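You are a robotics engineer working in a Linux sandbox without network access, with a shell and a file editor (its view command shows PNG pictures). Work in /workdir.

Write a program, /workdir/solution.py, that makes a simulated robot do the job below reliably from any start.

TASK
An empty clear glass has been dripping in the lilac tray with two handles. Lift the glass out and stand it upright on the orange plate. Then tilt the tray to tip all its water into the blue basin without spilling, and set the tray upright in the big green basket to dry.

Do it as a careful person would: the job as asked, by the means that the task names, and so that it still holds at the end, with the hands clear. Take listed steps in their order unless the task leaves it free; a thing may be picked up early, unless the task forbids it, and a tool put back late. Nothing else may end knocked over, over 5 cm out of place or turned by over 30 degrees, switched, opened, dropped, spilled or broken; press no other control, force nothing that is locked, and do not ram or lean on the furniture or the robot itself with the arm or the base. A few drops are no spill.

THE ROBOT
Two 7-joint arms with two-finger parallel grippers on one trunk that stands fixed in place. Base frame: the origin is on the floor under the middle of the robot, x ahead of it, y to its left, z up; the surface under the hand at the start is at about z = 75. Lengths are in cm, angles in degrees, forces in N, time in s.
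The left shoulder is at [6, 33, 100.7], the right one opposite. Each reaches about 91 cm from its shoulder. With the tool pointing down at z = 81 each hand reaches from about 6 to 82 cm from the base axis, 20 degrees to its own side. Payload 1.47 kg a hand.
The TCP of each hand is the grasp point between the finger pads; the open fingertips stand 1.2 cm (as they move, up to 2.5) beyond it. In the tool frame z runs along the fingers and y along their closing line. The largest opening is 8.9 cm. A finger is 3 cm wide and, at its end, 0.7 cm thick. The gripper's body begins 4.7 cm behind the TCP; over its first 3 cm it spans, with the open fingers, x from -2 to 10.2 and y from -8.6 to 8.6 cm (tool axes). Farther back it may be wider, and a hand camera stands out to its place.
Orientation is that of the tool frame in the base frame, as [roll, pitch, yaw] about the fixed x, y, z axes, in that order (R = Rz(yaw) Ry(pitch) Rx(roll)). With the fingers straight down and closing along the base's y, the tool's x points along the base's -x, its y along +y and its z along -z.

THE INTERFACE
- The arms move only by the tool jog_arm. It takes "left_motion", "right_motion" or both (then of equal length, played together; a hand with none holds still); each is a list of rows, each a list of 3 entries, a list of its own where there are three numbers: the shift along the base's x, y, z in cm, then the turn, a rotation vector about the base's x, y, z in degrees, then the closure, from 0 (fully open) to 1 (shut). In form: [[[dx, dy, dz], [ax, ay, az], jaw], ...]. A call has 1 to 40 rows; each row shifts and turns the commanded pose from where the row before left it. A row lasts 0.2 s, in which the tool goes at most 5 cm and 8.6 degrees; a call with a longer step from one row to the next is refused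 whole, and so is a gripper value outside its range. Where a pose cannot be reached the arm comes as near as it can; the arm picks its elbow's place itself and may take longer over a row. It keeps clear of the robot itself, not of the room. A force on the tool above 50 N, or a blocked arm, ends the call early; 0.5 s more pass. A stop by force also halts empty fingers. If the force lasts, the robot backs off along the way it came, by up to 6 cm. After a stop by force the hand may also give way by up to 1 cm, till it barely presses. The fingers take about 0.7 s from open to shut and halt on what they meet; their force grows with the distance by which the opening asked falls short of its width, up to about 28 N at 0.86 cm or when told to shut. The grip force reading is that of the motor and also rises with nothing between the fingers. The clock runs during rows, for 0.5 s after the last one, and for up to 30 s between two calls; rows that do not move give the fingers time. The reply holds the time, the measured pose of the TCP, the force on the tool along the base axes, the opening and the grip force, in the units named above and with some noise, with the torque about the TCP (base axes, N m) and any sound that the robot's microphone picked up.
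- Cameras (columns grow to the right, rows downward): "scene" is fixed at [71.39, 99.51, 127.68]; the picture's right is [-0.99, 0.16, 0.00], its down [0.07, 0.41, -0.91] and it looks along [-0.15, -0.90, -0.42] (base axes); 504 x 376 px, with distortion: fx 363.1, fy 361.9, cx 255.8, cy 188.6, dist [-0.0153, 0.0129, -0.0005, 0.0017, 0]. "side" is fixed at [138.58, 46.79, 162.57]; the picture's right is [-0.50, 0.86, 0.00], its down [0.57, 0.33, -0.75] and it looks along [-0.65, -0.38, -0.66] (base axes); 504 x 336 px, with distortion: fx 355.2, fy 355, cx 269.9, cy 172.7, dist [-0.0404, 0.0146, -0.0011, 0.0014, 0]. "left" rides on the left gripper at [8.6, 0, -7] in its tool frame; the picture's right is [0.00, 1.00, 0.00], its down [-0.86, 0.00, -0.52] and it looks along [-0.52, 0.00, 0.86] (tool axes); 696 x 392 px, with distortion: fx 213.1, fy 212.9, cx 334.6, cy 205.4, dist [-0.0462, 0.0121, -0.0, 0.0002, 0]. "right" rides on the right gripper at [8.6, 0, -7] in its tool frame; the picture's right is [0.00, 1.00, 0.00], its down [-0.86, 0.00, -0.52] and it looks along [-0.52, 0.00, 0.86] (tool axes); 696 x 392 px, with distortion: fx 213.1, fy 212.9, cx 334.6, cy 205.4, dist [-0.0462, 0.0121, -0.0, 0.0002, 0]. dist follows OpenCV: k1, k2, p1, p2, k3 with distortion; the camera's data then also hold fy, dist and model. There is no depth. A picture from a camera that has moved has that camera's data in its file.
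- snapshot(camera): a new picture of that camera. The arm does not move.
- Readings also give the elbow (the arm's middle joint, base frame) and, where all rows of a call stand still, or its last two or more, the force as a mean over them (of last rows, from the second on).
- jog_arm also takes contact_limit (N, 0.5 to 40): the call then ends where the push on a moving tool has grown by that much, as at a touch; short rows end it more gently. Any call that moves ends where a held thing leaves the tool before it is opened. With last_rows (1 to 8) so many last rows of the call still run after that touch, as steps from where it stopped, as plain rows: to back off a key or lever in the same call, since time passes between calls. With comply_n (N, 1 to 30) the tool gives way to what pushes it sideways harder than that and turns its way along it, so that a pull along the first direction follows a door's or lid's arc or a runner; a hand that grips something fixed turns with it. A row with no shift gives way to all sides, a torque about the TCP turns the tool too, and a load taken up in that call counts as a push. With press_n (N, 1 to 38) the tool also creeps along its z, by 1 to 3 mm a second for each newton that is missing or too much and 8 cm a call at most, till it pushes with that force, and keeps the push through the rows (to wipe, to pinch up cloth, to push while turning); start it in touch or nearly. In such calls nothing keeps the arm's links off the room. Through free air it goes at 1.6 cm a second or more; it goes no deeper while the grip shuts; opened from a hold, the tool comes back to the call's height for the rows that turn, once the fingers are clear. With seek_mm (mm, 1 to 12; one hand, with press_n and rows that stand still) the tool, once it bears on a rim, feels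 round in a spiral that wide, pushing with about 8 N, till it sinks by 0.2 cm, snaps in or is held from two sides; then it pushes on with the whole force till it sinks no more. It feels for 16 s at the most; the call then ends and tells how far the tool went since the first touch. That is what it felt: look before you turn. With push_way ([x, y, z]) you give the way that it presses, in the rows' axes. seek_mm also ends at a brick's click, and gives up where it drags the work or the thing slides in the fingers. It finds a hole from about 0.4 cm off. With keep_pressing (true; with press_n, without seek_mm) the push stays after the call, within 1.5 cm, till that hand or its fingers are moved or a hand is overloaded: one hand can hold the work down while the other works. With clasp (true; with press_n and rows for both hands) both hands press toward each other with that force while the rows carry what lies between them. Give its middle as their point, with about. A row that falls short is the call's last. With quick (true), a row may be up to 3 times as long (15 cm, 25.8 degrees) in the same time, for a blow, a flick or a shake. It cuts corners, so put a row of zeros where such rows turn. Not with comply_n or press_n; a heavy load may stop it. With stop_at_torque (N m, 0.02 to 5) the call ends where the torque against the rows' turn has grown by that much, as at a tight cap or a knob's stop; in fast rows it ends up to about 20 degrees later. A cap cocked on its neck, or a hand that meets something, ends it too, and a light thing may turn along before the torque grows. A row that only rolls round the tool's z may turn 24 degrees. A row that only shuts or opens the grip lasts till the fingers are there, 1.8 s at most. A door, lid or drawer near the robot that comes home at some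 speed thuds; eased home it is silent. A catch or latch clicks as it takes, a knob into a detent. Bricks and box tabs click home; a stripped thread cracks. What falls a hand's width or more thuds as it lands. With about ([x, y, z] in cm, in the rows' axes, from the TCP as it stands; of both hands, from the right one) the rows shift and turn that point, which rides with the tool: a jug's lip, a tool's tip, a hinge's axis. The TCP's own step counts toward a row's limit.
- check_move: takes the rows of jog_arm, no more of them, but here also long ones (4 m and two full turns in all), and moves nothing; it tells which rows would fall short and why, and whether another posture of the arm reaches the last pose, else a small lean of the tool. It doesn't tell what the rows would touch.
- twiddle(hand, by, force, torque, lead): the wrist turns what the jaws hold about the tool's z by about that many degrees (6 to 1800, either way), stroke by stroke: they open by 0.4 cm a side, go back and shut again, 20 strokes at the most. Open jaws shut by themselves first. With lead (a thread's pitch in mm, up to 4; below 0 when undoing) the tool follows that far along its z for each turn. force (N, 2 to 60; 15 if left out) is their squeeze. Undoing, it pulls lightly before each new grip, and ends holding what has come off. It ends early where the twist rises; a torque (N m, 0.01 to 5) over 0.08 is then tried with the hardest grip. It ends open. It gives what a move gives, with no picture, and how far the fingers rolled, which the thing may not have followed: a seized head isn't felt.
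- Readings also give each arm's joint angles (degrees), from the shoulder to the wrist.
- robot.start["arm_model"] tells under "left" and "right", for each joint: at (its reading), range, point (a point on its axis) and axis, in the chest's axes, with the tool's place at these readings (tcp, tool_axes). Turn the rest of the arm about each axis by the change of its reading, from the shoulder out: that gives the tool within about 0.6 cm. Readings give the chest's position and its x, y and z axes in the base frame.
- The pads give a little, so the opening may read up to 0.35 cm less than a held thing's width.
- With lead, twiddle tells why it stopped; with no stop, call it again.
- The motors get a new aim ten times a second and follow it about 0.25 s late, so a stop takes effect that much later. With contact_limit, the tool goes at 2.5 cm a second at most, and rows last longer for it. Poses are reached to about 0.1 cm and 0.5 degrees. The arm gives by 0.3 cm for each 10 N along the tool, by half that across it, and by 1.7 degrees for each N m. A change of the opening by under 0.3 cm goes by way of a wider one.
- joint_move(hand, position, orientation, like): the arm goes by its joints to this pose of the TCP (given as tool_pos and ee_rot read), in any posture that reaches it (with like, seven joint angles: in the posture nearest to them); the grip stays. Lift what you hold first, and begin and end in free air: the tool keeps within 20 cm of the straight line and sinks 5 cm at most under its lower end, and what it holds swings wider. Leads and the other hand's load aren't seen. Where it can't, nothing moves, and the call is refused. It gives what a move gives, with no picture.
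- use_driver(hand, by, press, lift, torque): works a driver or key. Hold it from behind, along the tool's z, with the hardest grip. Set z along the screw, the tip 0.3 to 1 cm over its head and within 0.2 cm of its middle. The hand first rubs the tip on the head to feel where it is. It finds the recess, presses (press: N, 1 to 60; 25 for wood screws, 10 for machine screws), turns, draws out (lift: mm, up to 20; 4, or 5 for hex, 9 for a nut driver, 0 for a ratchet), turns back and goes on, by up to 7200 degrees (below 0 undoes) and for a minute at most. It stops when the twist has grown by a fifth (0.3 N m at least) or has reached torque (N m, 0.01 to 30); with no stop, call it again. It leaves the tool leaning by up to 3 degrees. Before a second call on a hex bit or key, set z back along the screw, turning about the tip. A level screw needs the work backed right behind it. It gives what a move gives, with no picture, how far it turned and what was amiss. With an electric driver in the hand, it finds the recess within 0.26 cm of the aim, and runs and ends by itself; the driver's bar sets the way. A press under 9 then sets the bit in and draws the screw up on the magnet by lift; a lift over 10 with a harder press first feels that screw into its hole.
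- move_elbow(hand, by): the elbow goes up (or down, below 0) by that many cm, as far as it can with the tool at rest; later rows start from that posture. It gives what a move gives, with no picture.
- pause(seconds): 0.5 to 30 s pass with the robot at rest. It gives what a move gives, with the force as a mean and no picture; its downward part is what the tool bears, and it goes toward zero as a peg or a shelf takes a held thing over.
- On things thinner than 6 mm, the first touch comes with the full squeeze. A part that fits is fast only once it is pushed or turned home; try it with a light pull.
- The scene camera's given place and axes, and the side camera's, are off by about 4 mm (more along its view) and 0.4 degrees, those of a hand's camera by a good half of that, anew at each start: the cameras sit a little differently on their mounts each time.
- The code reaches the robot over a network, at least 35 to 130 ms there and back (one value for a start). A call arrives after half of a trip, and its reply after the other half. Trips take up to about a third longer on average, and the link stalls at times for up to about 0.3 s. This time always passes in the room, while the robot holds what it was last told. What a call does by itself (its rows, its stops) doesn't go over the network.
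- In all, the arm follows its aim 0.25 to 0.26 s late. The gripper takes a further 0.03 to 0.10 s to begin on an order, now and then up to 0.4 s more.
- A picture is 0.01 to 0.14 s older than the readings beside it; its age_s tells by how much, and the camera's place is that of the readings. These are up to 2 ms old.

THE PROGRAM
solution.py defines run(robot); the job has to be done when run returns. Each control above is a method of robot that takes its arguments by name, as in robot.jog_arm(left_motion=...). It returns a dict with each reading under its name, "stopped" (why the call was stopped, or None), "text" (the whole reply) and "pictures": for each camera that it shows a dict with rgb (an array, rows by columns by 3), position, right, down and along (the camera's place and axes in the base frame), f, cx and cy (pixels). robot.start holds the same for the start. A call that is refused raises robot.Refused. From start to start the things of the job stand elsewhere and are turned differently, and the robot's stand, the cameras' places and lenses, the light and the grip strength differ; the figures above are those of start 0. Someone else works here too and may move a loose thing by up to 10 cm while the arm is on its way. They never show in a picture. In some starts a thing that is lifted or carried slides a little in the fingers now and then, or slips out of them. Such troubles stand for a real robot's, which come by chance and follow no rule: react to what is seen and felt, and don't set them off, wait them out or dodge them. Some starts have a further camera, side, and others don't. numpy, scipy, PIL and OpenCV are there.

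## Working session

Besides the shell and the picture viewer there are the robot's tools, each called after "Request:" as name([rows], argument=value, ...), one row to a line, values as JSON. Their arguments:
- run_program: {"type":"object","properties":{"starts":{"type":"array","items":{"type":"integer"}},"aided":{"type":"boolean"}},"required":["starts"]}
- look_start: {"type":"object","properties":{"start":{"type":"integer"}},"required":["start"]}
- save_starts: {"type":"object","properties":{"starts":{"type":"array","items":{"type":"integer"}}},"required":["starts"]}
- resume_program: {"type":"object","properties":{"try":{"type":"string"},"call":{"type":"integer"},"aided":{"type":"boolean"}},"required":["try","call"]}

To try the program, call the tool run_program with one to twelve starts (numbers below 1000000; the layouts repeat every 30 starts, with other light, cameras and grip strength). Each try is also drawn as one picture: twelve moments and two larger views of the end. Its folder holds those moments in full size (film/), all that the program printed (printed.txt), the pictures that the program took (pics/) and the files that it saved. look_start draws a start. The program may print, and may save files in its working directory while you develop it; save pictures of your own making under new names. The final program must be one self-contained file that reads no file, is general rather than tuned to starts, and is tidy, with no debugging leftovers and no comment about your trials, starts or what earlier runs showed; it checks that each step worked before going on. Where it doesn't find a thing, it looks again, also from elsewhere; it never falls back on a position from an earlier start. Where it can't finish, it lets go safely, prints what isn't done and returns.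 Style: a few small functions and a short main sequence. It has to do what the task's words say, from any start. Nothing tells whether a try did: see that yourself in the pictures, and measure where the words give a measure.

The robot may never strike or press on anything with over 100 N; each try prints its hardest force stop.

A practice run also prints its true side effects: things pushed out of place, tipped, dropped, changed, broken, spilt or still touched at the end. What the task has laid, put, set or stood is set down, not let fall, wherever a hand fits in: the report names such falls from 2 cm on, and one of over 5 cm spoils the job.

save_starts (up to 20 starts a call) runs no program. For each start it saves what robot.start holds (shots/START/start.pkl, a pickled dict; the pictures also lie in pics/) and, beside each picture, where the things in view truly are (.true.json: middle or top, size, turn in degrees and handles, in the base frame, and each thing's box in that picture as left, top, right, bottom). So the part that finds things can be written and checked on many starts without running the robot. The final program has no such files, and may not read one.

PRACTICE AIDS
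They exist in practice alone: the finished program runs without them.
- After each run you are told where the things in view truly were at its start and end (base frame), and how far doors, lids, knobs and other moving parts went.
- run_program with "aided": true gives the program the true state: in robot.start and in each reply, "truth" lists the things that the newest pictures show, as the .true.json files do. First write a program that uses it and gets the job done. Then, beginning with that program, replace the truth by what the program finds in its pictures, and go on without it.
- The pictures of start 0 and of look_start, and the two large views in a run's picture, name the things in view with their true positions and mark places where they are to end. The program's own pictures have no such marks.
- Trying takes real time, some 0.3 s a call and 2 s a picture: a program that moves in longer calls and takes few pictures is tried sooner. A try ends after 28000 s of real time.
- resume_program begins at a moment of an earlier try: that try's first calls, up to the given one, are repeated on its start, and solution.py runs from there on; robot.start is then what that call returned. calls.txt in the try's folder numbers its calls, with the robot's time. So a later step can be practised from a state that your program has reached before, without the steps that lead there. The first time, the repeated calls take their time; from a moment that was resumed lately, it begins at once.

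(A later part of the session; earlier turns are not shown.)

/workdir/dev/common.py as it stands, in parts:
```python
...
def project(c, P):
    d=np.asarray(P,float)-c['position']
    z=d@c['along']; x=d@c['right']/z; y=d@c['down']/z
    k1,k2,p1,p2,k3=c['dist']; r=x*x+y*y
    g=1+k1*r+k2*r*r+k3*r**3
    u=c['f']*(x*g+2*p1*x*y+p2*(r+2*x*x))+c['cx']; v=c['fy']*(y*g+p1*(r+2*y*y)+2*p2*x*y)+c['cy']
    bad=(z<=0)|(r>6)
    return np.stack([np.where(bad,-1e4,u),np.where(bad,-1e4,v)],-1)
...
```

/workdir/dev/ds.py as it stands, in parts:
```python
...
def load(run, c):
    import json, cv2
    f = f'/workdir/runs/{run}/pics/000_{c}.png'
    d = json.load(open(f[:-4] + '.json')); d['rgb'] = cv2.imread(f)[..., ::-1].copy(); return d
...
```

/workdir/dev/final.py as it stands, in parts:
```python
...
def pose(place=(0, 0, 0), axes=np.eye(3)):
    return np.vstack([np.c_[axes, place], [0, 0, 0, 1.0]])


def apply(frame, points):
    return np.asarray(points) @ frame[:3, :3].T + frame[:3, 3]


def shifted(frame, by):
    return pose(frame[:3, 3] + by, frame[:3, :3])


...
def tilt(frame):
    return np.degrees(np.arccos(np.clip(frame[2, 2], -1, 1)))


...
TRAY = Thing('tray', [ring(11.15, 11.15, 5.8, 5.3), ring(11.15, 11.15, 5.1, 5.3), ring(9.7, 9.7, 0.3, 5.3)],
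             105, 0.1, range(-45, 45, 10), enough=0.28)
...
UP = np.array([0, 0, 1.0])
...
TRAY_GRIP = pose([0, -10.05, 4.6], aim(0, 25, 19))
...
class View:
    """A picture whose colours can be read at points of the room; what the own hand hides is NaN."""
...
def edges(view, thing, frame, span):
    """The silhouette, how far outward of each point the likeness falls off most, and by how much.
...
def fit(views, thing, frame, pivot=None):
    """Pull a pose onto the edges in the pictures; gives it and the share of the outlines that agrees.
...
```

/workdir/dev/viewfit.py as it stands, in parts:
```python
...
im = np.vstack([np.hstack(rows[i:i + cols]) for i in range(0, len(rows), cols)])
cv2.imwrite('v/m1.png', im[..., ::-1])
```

```bash
cd /workdir/dev; cat > ev3.py <<'EOF'
# in-hand fits: slides
import pickle, sys, numpy as np, final as F
from final import *
np.set_printoptions(precision=2, suppress=True, linewidth=200)
D = pickle.load(open('/tmp/ds.pkl', 'rb'))
D = [d for d in D if d['cam'] == 'left' and (d['tag'] in ('held', 'basin', 'above') or d['tag'].endswith('check_hold'))]
F.STIFF = [0.5] * 3 + [14] * 3
rows = []
for d in D:
    t = d['t']; hand = d['poses']['left']; T0 = hand @ np.linalg.inv(TRAY_GRIP); V = View(d['pic'], d['white'])
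    c0 = apply(T0, [0, 0, 3.1]); res = [fit([V], TRAY, T0 @ pose([0, 0, -s]), hand[:3, 3] + UP) for s in (0, 1.3, 2.6)]
    T, n = max(res, key=lambda r: r[1]); c = apply(T, [0, 0, 3.1])
    true = (np.array(t['centre']) - c0) @ T0[:3, :3]; est = (c - c0) @ T0[:3, :3]; pinch = apply(np.linalg.inv(T), hand[:3, 3]) - TRAY_GRIP[:3, 3]
    err = np.linalg.norm(c - t['centre']); rows.append([err, abs(tilt(T) - t['tilt']), n, est[2], pinch[2]])
    if err > 0.8 or abs(true[2]) > 1.0 or abs(est[2]) > 1.0 or n < 0.38:
        print(d['run'], d['k'], 'true', true, t['tilt'], 'est', est, '%.1f' % tilt(T), 'pinch', pinch, 'n', np.array([r[1] for r in res]))
rows = np.array(rows); print(len(rows)); print(np.percentile(rows, [2, 10, 50, 90, 98], axis=0))
EOF
time python ev3.py
```

```text
007_start0 13 true [-0.42 -0.09  0.36] 6 est [-0.03  0.64 -0.62] 0.9 pinch [-0.8  -0.36  1.65] n [0.47 0.49 0.5 ]
007_start0 22 true [-0.43 -0.11  0.25] 6 est [ 0.85  1.32 -0.97] 0.3 pinch [-0.42 -1.04  2.1 ] n [0.46 0.37 0.47]
008_start1 17 true [-0.25 -0.06  0.01] 6 est [ 0.31  0.37 -0.96] 2.2 pinch [-0.96 -0.17  1.57] n [0.5  0.52 0.56]
008_start10 19 true [-0.49 -0.15  0.03] 7 est [ 0.71  0.89 -1.35] 2.3 pinch [-0.48 -0.69  2.07] n [0.46 0.47 0.47]
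008_start11 19 true [-0.56 -0.07 -1.59] 12 est [-0.54 -0.16 -0.96] 11.0 pinch [ 0.02 -0.02  0.2 ] n [0.48 0.47 0.44]
008_start11 23 true [-0.57 -0.01 -1.64] 12 est [-0.32  0.12 -1.56] 9.4 pinch [-0.37 -0.27  1.02] n [0.48 0.49 0.45]
008_start12 17 true [-0.5  -0.05  0.06] 7 est [-0.02  0.77 -0.77] 1.9 pinch [-0.82 -0.52  1.63] n [0.53 0.55 0.56]
008_start2 17 true [-0.4  -0.18 -0.19] 8 est [ 0.98  1.21 -1.57] 4.4 pinch [-0.52 -1.1   2.06] n [0.47 0.47 0.48]
008_start3 17 true [-0.49 -0.03  0.02] 7 est [ 0.19  0.34 -1.1 ] 2.9 pinch [-0.87 -0.15  1.66] n [0.52 0.56 0.57]
008_start3 23 true [-0.49 -0.17 -0.02] 7 est [-0.09  0.07 -0.7 ] 5.3 pinch [-0.47 -0.04  0.8 ] n [0.47 0.47 0.47]
008_start4 17 true [-0.52 -0.13  0.15] 6 est [ 1.    0.88 -1.22] 1.7 pinch [-0.59 -0.68  2.02] n [0.45 0.46 0.47]
008_start4 19 true [-0.43 -0.06 -0.01] 7 est [ 0.79  0.61 -0.67] 4.6 pinch [-0.28 -0.57  0.95] n [0.46 0.47 0.47]
008_start5 17 true [-0.57 -0.12 -0.44] 8 est [ 0.14  0.44 -1.23] 3.7 pinch [-0.88 -0.28  1.64] n [0.51 0.53 0.58]
008_start9 19 true [-0.42 -0.05  0.08] 7 est [ 0.16  0.54 -0.31] 4.5 pinch [-0.44 -0.46  0.66] n [0.47 0.51 0.4 ]
009_start13 16 true [ 0.09 -0.12 -0.14] 1 est [ 0.66  0.4  -1.06] 4.1 pinch [-0.86 -0.17  1.81] n [0.47 0.48 0.49]
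009_start13 18 true [ 0.12 -0.16 -0.21] 2 est [ 0.8   0.36 -1.1 ] 3.4 pinch [-0.98 -0.17  1.73] n [0.47 0.49 0.5 ]
009_start14 16 true [ 0.11 -0.07 -0.15] 1 est [ 0.51  0.6  -1.29] 3.3 pinch [-0.81 -0.42  1.85] n [0.56 0.57 0.58]
009_start14 18 true [ 0.16 -0.18 -0.34] 2 est [ 0.6   0.53 -1.39] 2.6 pinch [-0.83 -0.37  1.88] n [0.47 0.49 0.51]
009_start14 22 true [ 0.19 -0.16 -0.28] 2 est [ 0.6   0.67 -1.48] 2.9 pinch [-0.69 -0.49  2.03] n [0.47 0.48 0.53]
009_start15 16 true [ 0.04 -0.13 -0.19] 1 est [ 0.64  0.53 -1.03] 4.0 pinch [-0.9  -0.3   1.78] n [0.46 0.47 0.49]
009_start15 22 true [ 0.07 -0.15 -1.8 ] 6 est [ 0.46  0.44 -2.48] 2.2 pinch [-0.54 -0.55  2.19] n [0.52 0.52 0.53]
009_start16 16 true [ 0.02 -0.13 -0.19] 2 est [ 1.37  0.81 -1.43] 3.4 pinch [-0.55 -0.66  2.14] n [0.49 0.5  0.53]
009_start16 18 true [ 0.14 -0.1  -0.25] 2 est [ 0.79  0.36 -1.23] 2.8 pinch [-0.92 -0.18  1.78] n [0.47 0.48 0.5 ]
009_start16 22 true [ 0.05 -0.14 -0.18] 2 est [ 0.87  0.57 -1.29] 2.8 pinch [-0.8  -0.39  1.91] n [0.52 0.53 0.55]
009_start17 20 true [ 0.11 -0.09 -0.24] 1 est [ 0.59  0.36 -1.39] 2.8 pinch [-0.83 -0.2   1.88] n [0.49 0.5  0.56]
009_start17 22 true [ 0.04 -0.1  -0.26] 1 est [ 0.6   0.35 -1.33] 2.9 pinch [-0.87 -0.18  1.81] n [0.47 0.48 0.51]
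009_start17 26 true [ 0.14  0.04 -0.81] 3 est [ 0.56  0.51 -1.86] 0.6 pinch [-0.73 -0.46  1.97] n [0.48 0.49 0.51]
009_start18 16 true [ 0.14 -0.12  0.1 ] 1 est [ 0.65  0.28 -0.38] 2.2 pinch [-0.62 -0.21  0.75] n [0.47 0.55 0.47]
009_start18 18 true [ 0.24 -0.14 -0.03] 1 est [ 0.94  0.46 -0.87] 4.0 pinch [-1.09 -0.25  1.61] n [0.47 0.49 0.5 ]
009_start18 22 true [ 0.21 -0.14 -0.03] 1 est [ 0.88  0.61 -1.01] 4.4 pinch [-0.87 -0.39  1.81] n [0.47 0.5  0.53]
009_start19 16 true [ 0.   -0.07 -1.2 ] 4 est [ 0.35  0.39 -2.27] 0.9 pinch [-0.41 -0.4   2.25] n [0.48 0.49 0.51]
009_start19 18 true [-0.02 -0.03 -1.17] 5 est [ 0.36  0.36 -2.19] 1.0 pinch [-0.53 -0.36  2.15] n [0.5  0.49 0.51]
009_start19 22 true [-0.09 -0.1  -1.18] 4 est [ 0.2   0.37 -2.15] 0.7 pinch [-0.53 -0.34  2.2 ] n [0.5  0.5  0.52]
009_start20 16 true [ 0.07 -0.06 -0.28] 1 est [ 0.66  0.57 -1.36] 2.8 pinch [-0.9  -0.41  1.86] n [0.46 0.46 0.48]
009_start20 18 true [ 0.14 -0.12 -0.49] 2 est [ 0.77  0.54 -1.42] 1.7 pinch [-0.97 -0.43  1.76] n [0.48 0.48 0.51]
009_start20 22 true [ 0.26 -0.09 -2.01] 6 est [ 0.7   0.51 -2.88] 3.6 pinch [-0.73 -0.76  2.22] n [0.48 0.5  0.51]
009_start21 16 true [ 0.1  -0.1  -1.24] 4 est [ 0.57  0.47 -1.81] 0.6 pinch [-0.83 -0.42  1.9 ] n [0.5  0.53 0.54]
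009_start21 18 true [-0.04 -0.07 -1.18] 4 est [ 0.49  0.51 -1.69] 0.7 pinch [-0.82 -0.44  1.86] n [0.5  0.49 0.51]
009_start21 22 true [ 0.43 -0.02 -2.42] 8 est [ 0.71  0.45 -2.86] 4.9 pinch [-0.59 -0.7   2.21] n [0.47 0.53 0.55]
009_start22 16 true [ 0.02 -0.12 -0.39] 2 est [ 0.66  0.34 -1.34] 3.0 pinch [-0.89 -0.17  1.84] n [0.56 0.56 0.57]
009_start22 18 true [ 0.05 -0.12 -0.48] 2 est [ 0.78  0.28 -1.38] 2.2 pinch [-0.91 -0.13  1.82] n [0.47 0.49 0.51]
009_start22 22 true [ 0.1  -0.07 -0.43] 2 est [ 0.79  0.44 -1.43] 2.6 pinch [-0.83 -0.29  1.92] n [0.47 0.48 0.51]
009_start23 16 true [ 0.06 -0.13 -0.36] 2 est [ 0.68  0.62 -1.2 ] 2.8 pinch [-0.98 -0.44  1.74] n [0.47 0.47 0.49]
009_start23 18 true [ 0.18 -0.13 -0.44] 2 est [ 0.79  0.53 -1.22] 2.5 pinch [-1.02 -0.38  1.69] n [0.47 0.5  0.51]
009_start23 22 true [ 0.72 -0.06 -0.81] 5 est [ 1.26  0.63 -1.5 ] 4.2 pinch [-1.05 -0.56  1.81] n [0.47 0.49 0.53]
009_start7 16 true [ 0.13 -0.08  0.09] 1 est [ 0.94  0.67 -0.73] 4.2 pinch [-1.19 -0.46  1.51] n [0.53 0.56 0.57]
009_start7 18 true [ 0.08 -0.1  -0.02] 1 est [ 0.92  0.72 -0.66] 4.8 pinch [-1.16 -0.48  1.54] n [0.45 0.48 0.49]
009_start7 22 true [ 0.43 -0.14 -0.4 ] 3 est [ 1.27  0.73 -1.  ] 3.8 pinch [-1.2  -0.57  1.62] n [0.42 0.48 0.53]
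012_start24 14 true [ 0.08 -0.09 -0.26] 1 est [ 0.72  0.36 -1.19] 3.5 pinch [-0.94 -0.17  1.79] n [0.47 0.48 0.49]
012_start24 15 true [ 0.05 -0.09 -0.25] 0 est [ 0.81  0.45 -1.14] 4.8 pinch [-1.01 -0.27  1.71] n [0.47 0.49 0.51]
013_start31 19 true [ 0.12 -0.13 -1.73] 6 est [ 0.44  0.2  -1.92] 4.0 pinch [-0.12 -0.38  1.37] n [0.5  0.53 0.52]
013_start32 14 true [ 0.19 -0.13 -0.23] 1 est [ 0.56  0.27 -1.17] 4.1 pinch [-0.82 -0.05  1.87] n [0.47 0.47 0.48]
013_start32 15 true [ 0.32 -0.12 -1.93] 6 est [ 0.29 -0.01 -2.07] 4.2 pinch [-0.21 -0.24  1.28] n [0.47 0.49 0.48]
013_start32 19 true [ 1.12 -0.25 -3.53] 6 est [ 1.22  0.14 -4.01] 4.6 pinch [-0.39 -0.94  2.33] n [0.27 0.52 0.56]
013_start33 15 true [ 0.68 -0.12  0.09] 1 est [ 0.61  0.08 -0.75] 0.8 pinch [-0.63 -0.05  0.85] n [0.48 0.5  0.5 ]
013_start33 16 true [ 0.59 -0.05 -0.64] 2 est [ 0.89  0.32 -1.8 ] 1.9 pinch [-1.   -0.31  1.79] n [0.5  0.5  0.52]
013_start33 20 true [ 0.55 -0.13 -1.49] 0 est [ 0.51  0.18 -2.14] 0.7 pinch [-0.25 -0.41  1.43] n [0.51 0.54 0.54]
013_start34 14 true [ 0.57 -0.09 -0.66] 3 est [ 1.41  0.43 -1.08] 1.7 pinch [-0.48 -0.58  0.81] n [0.49 0.52 0.47]
013_start34 15 true [ 0.57 -0.09 -0.73] 1 est [ 1.12  0.27 -1.49] 4.3 pinch [-1.21 -0.24  1.56] n [0.48 0.5  0.52]
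013_start34 19 true [ 0.5  -0.08 -0.67] 1 est [ 0.99  0.39 -1.56] 5.1 pinch [-1.03 -0.34  1.71] n [0.49 0.5  0.51]
013_start35 16 true [ 0.21 -0.11 -0.52] 3 est [ 0.6   0.51 -1.76] 0.7 pinch [-0.85 -0.45  1.89] n [0.48 0.49 0.51]
013_start35 17 true [ 0.11 -0.06 -1.23] 1 est [ 0.2   0.33 -1.85] 1.1 pinch [-0.39 -0.52  1.15] n [0.5  0.51 0.51]
013_start36 14 true [ 0.34 -0.15 -0.47] 3 est [ 1.2   0.5  -1.13] 1.1 pinch [-0.14 -0.58  1.09] n [0.48 0.53 0.52]
013_start36 26 true [ 0.73 -0.18  1.86] 6 est [1.13 0.   0.82] 4.3 pinch [-0.22  0.01 -0.13] n [0.12 0.06 0.  ]
013_start36 28 true [ 0.72 -0.08  1.87] 6 est [ 0.78 -0.01  1.45] 7.2 pinch [-0.1   0.06 -0.19] n [ 0.14 -0.12  0.05]
013_start36 30 true [ 0.78 -0.14  1.9 ] 6 est [ 1.09 -0.1   0.79] 4.5 pinch [-0.19  0.11 -0.1 ] n [0.13 0.12 0.06]
013_start37 17 true [-0.08 -0.11 -0.24] 2 est [ 0.67  0.49 -1.18] 2.9 pinch [-0.97 -0.31  1.74] n [0.56 0.57 0.58]
013_start37 18 true [-0.15 -0.08 -0.29] 0 est [ 0.69  0.6  -1.13] 4.7 pinch [-0.96 -0.41  1.75] n [0.47 0.48 0.5 ]
013_start37 22 true [-0.2   0.01 -0.3 ] 1 est [ 0.6   0.68 -1.28] 4.2 pinch [-0.84 -0.48  1.9 ] n [0.56 0.56 0.57]
013_start38 14 true [ 0.3  -0.17 -0.19] 1 est [ 1.54  0.66 -1.6 ] 3.3 pinch [-0.58 -0.59  2.1 ] n [0.46 0.49 0.51]
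013_start39 15 true [ 0.21 -0.08 -0.25] 1 est [ 0.87  0.68 -1.37] 2.0 pinch [-1.03 -0.57  1.72] n [0.48 0.49 0.51]
013_start39 16 true [ 0.22 -0.12 -0.27] 1 est [ 0.84  0.73 -1.42] 4.0 pinch [-1.03 -0.63  1.7 ] n [0.48 0.49 0.51]
013_start39 20 true [ 0.22 -0.1  -0.26] 1 est [ 0.84  0.78 -1.49] 3.9 pinch [-0.96 -0.69  1.77] n [0.48 0.48 0.5 ]
014_start35 19 true [ 0.16 -0.12 -0.66] 3 est [ 0.56  0.51 -1.92] 0.4 pinch [-0.8  -0.49  1.93] n [0.49 0.49 0.51]
014_start35 20 true [ 0.11 -0.14 -1.8 ] 1 est [-0.06 -0.01 -1.84] 3.2 pinch [ 0.02 -0.35  0.43] n [0.51 0.51 0.51]
014_start35 24 true [ 0.15  0.   -1.88] 3 est [ 0.41  0.65 -2.94] 5.4 pinch [-0.59 -0.87  2.36] n [0.48 0.52 0.53]
014_start38 14 true [ 0.44 -0.1  -0.37] 2 est [ 1.19  0.44 -1.12] 1.4 pinch [-0.19 -0.51  1.08] n [0.5  0.52 0.5 ]
014_start38 15 true [ 0.47 -0.08 -0.39] 1 est [ 0.84  0.27 -1.41] 4.6 pinch [-1.05 -0.16  1.72] n [0.48 0.5  0.51]
014_start38 19 true [ 0.31 -0.11 -0.44] 1 est [ 0.77  0.37 -1.54] 4.9 pinch [-0.91 -0.24  1.9 ] n [0.48 0.5  0.52]
014_start40 14 true [-0.09  0.26 -2.62] 5 est [-0.02  0.69 -3.2 ] 3.5 pinch [-0.21 -0.95  2.53] n [0.47 0.46 0.47]
014_start40 15 true [ 0.11 -0.53 -4.59] 8 est [-0.15 -0.67 -4.31] 7.8 pinch [ 0.34 -0.59  1.4 ] n [0.24 0.36 0.33]
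014_start41 14 true [ 0.06 -0.11  0.06] 0 est [ 0.72  0.66 -1.13] 3.5 pinch [-1.02 -0.47  1.73] n [0.46 0.48 0.49]
014_start41 15 true [ 0.15 -0.12  0.07] 1 est [ 0.45  0.38 -0.64] 2.3 pinch [-0.58 -0.34  0.79] n [0.47 0.49 0.49]
014_start41 19 true [ 0.47  0.15 -2.21] 6 est [ 0.79  0.75 -3.13] 4.6 pinch [-0.5  -1.02  2.48] n [0.51 0.55 0.56]
014_start43 14 true [-0.24 -0.05 -0.02] 1 est [ 0.73  0.59 -0.91] 4.3 pinch [-1.05 -0.37  1.64] n [0.56 0.57 0.57]
014_start43 15 true [-0.19 -0.04 -0.06] 1 est [ 0.79  0.65 -0.9 ] 4.8 pinch [-1.07 -0.43  1.65] n [0.47 0.48 0.49]
014_start43 19 true [-0.19 -0.12 -0.07] 1 est [ 0.69  0.63 -0.95] 4.8 pinch [-0.95 -0.39  1.76] n [0.53 0.55 0.56]
014_start44 14 true [ 0.36 -0.11 -0.26] 1 est [ 0.69  0.38 -1.45] 2.2 pinch [-0.88 -0.24  1.87] n [0.48 0.48 0.5 ]
014_start44 15 true [ 0.36 -0.16 -0.21] 1 est [ 0.81  0.44 -1.43] 4.6 pinch [-0.97 -0.32  1.79] n [0.48 0.49 0.51]
014_start44 19 true [ 0.84 -0.04 -2.22] 7 est [ 1.05  0.45 -3.31] 4.8 pinch [-0.68 -0.86  2.36] n [0.52 0.56 0.57]
014_start45 14 true [-0.26 -0.07 -0.44] 2 est [ 0.57  0.58 -1.39] 2.6 pinch [-0.9  -0.41  1.88] n [0.45 0.47 0.47]
014_start45 15 true [-0.12 -0.14 -0.61] 1 est [ 0.64  0.49 -1.45] 4.0 pinch [-0.92 -0.36  1.8 ] n [0.47 0.48 0.49]
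014_start45 19 true [-0.17 -0.12 -0.47] 0 est [ 0.7   0.58 -1.46] 4.8 pinch [-0.91 -0.44  1.87] n [0.47 0.49 0.5 ]
014_start46 14 true [ 0.11 -0.08 -0.64] 3 est [ 0.22  0.13 -1.06] 0.6 pinch [-0.37 -0.13  1.01] n [0.47 0.49 0.49]
014_start46 15 true [ 0.1  -0.14 -1.12] 2 est [-0.04 -0.15 -0.99] 1.6 pinch [ 0.11 -0.01  0.29] n [0.51 0.5  0.5 ]
014_start46 19 true [ 0.11 -0.06 -1.61] 1 est [ 0.52  0.46 -2.36] 3.2 pinch [-0.53 -0.52  2.17] n [0.51 0.51 0.52]
014_start47 14 true [ 0.05 -0.1  -0.75] 3 est [ 0.67  0.12 -1.64] 1.2 pinch [-0.87 -0.04  1.86] n [0.48 0.48 0.5 ]
014_start47 19 true [ 0.04 -0.08 -1.98] 4 est [ 0.4  -0.13 -2.21] 3.1 pinch [-0.34 -0.16  1.31] n [0.51 0.53 0.5 ]
014_start48 14 true [ 0.07 -0.1  -0.52] 3 est [ 1.19  0.57 -0.98] 1.7 pinch [-0.29 -0.64  0.93] n [0.44 0.48 0.47]
014_start48 15 true [ 0.09 -0.15 -0.55] 0 est [ 0.9   0.43 -1.33] 4.9 pinch [-1.   -0.31  1.73] n [0.47 0.5  0.52]
014_start48 19 true [ 0.06 -0.01 -0.47] 0 est [ 0.68  0.51 -1.37] 4.6 pinch [-0.91 -0.36  1.84] n [0.48 0.49 0.51]
014_start49 15 true [ 0.08 -0.1  -1.24] 3 est [ 0.49  0.48 -2.01] 1.2 pinch [-0.65 -0.47  2.02] n [0.49 0.49 0.52]
014_start49 19 true [ 0.42 -0.13 -1.89] 4 est [ 0.52  0.29 -2.28] 3.5 pinch [-0.14 -0.55  1.5 ] n [0.49 0.53 0.52]
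015_start50 15 true [ 0.15 -0.1  -0.9 ] 3 est [ 0.23  0.04 -1.35] 1.3 pinch [-0.35 -0.11  1.07] n [0.48 0.5  0.5 ]
015_start50 20 true [ 0.19 -0.13 -0.82] 1 est [ 0.58  0.41 -1.84] 4.8 pinch [-0.74 -0.35  2.02] n [0.47 0.47 0.49]
015_start51 14 true [-0.09 -0.12 -0.39] 2 est [ 1.1   0.6  -1.13] 2.0 pinch [-0.21 -0.69  0.95] n [0.53 0.54 0.49]
015_start51 19 true [-0.18 -0.06 -0.45] 2 est [ 0.23  0.3  -1.21] 3.3 pinch [-0.23 -0.32  1.15] n [0.44 0.46 0.46]
015_start52 14 true [-0.02 -0.11  0.07] 1 est [ 0.79  0.37 -1.11] 4.8 pinch [-0.74 -0.12  1.97] n [0.44 0.42 0.46]
015_start52 19 true [-0.57 -0.16 -0.57] 4 est [ 0.22  0.5  -1.68] 5.7 pinch [-0.2  -0.26  2.39] n [0.42 0.43 0.49]
015_start53 19 true [ 1.89  0.01 -1.48] 2 est [ 1.49  0.46 -1.67] 3.0 pinch [-0.81 -0.72  0.96] n [0.46 0.48 0.47]
015_start54 18 true [ 0.32 -0.09 -0.2 ] 1 est [ 1.74  0.85 -1.32] 4.1 pinch [-0.69 -0.76  2.04] n [0.47 0.48 0.51]
015_start54 22 true [-0.05  0.79 -3.04] 2 est [-0.16  0.66 -2.96] 1.8 pinch [ 0.1  -0.8   2.63] n [0.5  0.5  0.51]
015_start54 23 true [ 0.45 -4.27 -9.9 ] 40 est [-0.82 -2.52 -3.93] 9.3 pinch [0.56 1.37 1.86] n [0.15 0.17 0.15]
015_start54 24 true [ 0.44 -4.27 -9.9 ] 40 est [-0.84 -2.51 -3.93] 9.1 pinch [0.57 1.37 1.86] n [0.13 0.17 0.15]
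015_start54 25 true [ 0.46 -4.27 -9.9 ] 40 est [-0.8  -2.54 -3.99] 9.9 pinch [0.51 1.35 1.86] n [0.13 0.18 0.14]
015_start55 15 true [ 0.28 -0.1  -0.45] 1 est [ 0.71  0.58 -1.43] 4.7 pinch [-0.96 -0.46  1.76] n [0.47 0.49 0.5 ]
015_start55 19 true [ 0.3  -0.12 -0.5 ] 0 est [ 0.67  0.65 -1.47] 4.8 pinch [-0.88 -0.52  1.87] n [0.45 0.47 0.48]
158
[[ 0.19  0.08  0.17 -3.93 -0.17]
 [ 0.4   0.4   0.46 -2.22  0.27]
 [ 1.14  1.97  0.5  -1.17  1.65]
 [ 1.52  4.05  0.55 -0.42  2.1 ]
 [ 2.38  5.66  0.57  0.13  2.39]]
real	0m25.741s
user	0m24.233s
sys	0m1.624s
```

```bash
cd /workdir/dev; cat > ev4.py <<'EOF'
import pickle, sys, numpy as np, final as F, cv2
from final import *
from common import project
np.set_printoptions(precision=2, suppress=True, linewidth=200)
D = pickle.load(open('/tmp/ds.pkl', 'rb'))
E = {}
for d in D:
    if d['tag'] in ('held', 'basin', 'above'): E.setdefault((d['run'], d['tag']), {}).setdefault(d['cam'], d)
E = {k: v for k, v in E.items() if len(v) == 2}
ims = []
for (run, tag), d in list(E.items()):
    if run not in ('009_start13', '009_start16', '009_start20'): continue
    hand = d['left']['poses']['left']; T0 = hand @ np.linalg.inv(TRAY_GRIP)
    T, n = fit([View(d['left']['pic'], d['left']['white'])], TRAY, T0, hand[:3, 3] + UP)
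    T = shifted(T, d['left']['t']['centre'] - apply(T, [0, 0, 3.1]))
    p = {k: (np.array(v) if isinstance(v, list) else v) for k, v in d['right']['pic'].items()}; v = View(p, d['right']['white'])
    edge, out, off, falls = edges(v, TRAY, T, 2)
    c = project(p, apply(T, [0, 0, 3.1])); S = 3; x0, y0 = int(c[0]) - 70, int(c[1]) - 55
    im = cv2.warpAffine(p['rgb'], np.float32([[S, 0, -S * x0], [0, S, -S * y0]]), (140 * S, 110 * S), flags=cv2.INTER_CUBIC)
    for a, b, f in zip(project(p, edge), project(p, edge + out * off[:, None]), falls):
        cv2.circle(im, tuple(((a - [x0, y0]) * S).astype(int).tolist()), 1, (255, 255, 0), -1)
        if f > 0.25: cv2.circle(im, tuple(((b - [x0, y0]) * S).astype(int).tolist()), 1, (255, 0, 0), -1)
    ims.append(im)
cv2.imwrite('v/m1.png', np.vstack([np.hstack(ims[i:i + 3]) for i in (0, 3, 6)])[..., ::-1])
EOF
python ev4.py
```

```text
(no output)
```

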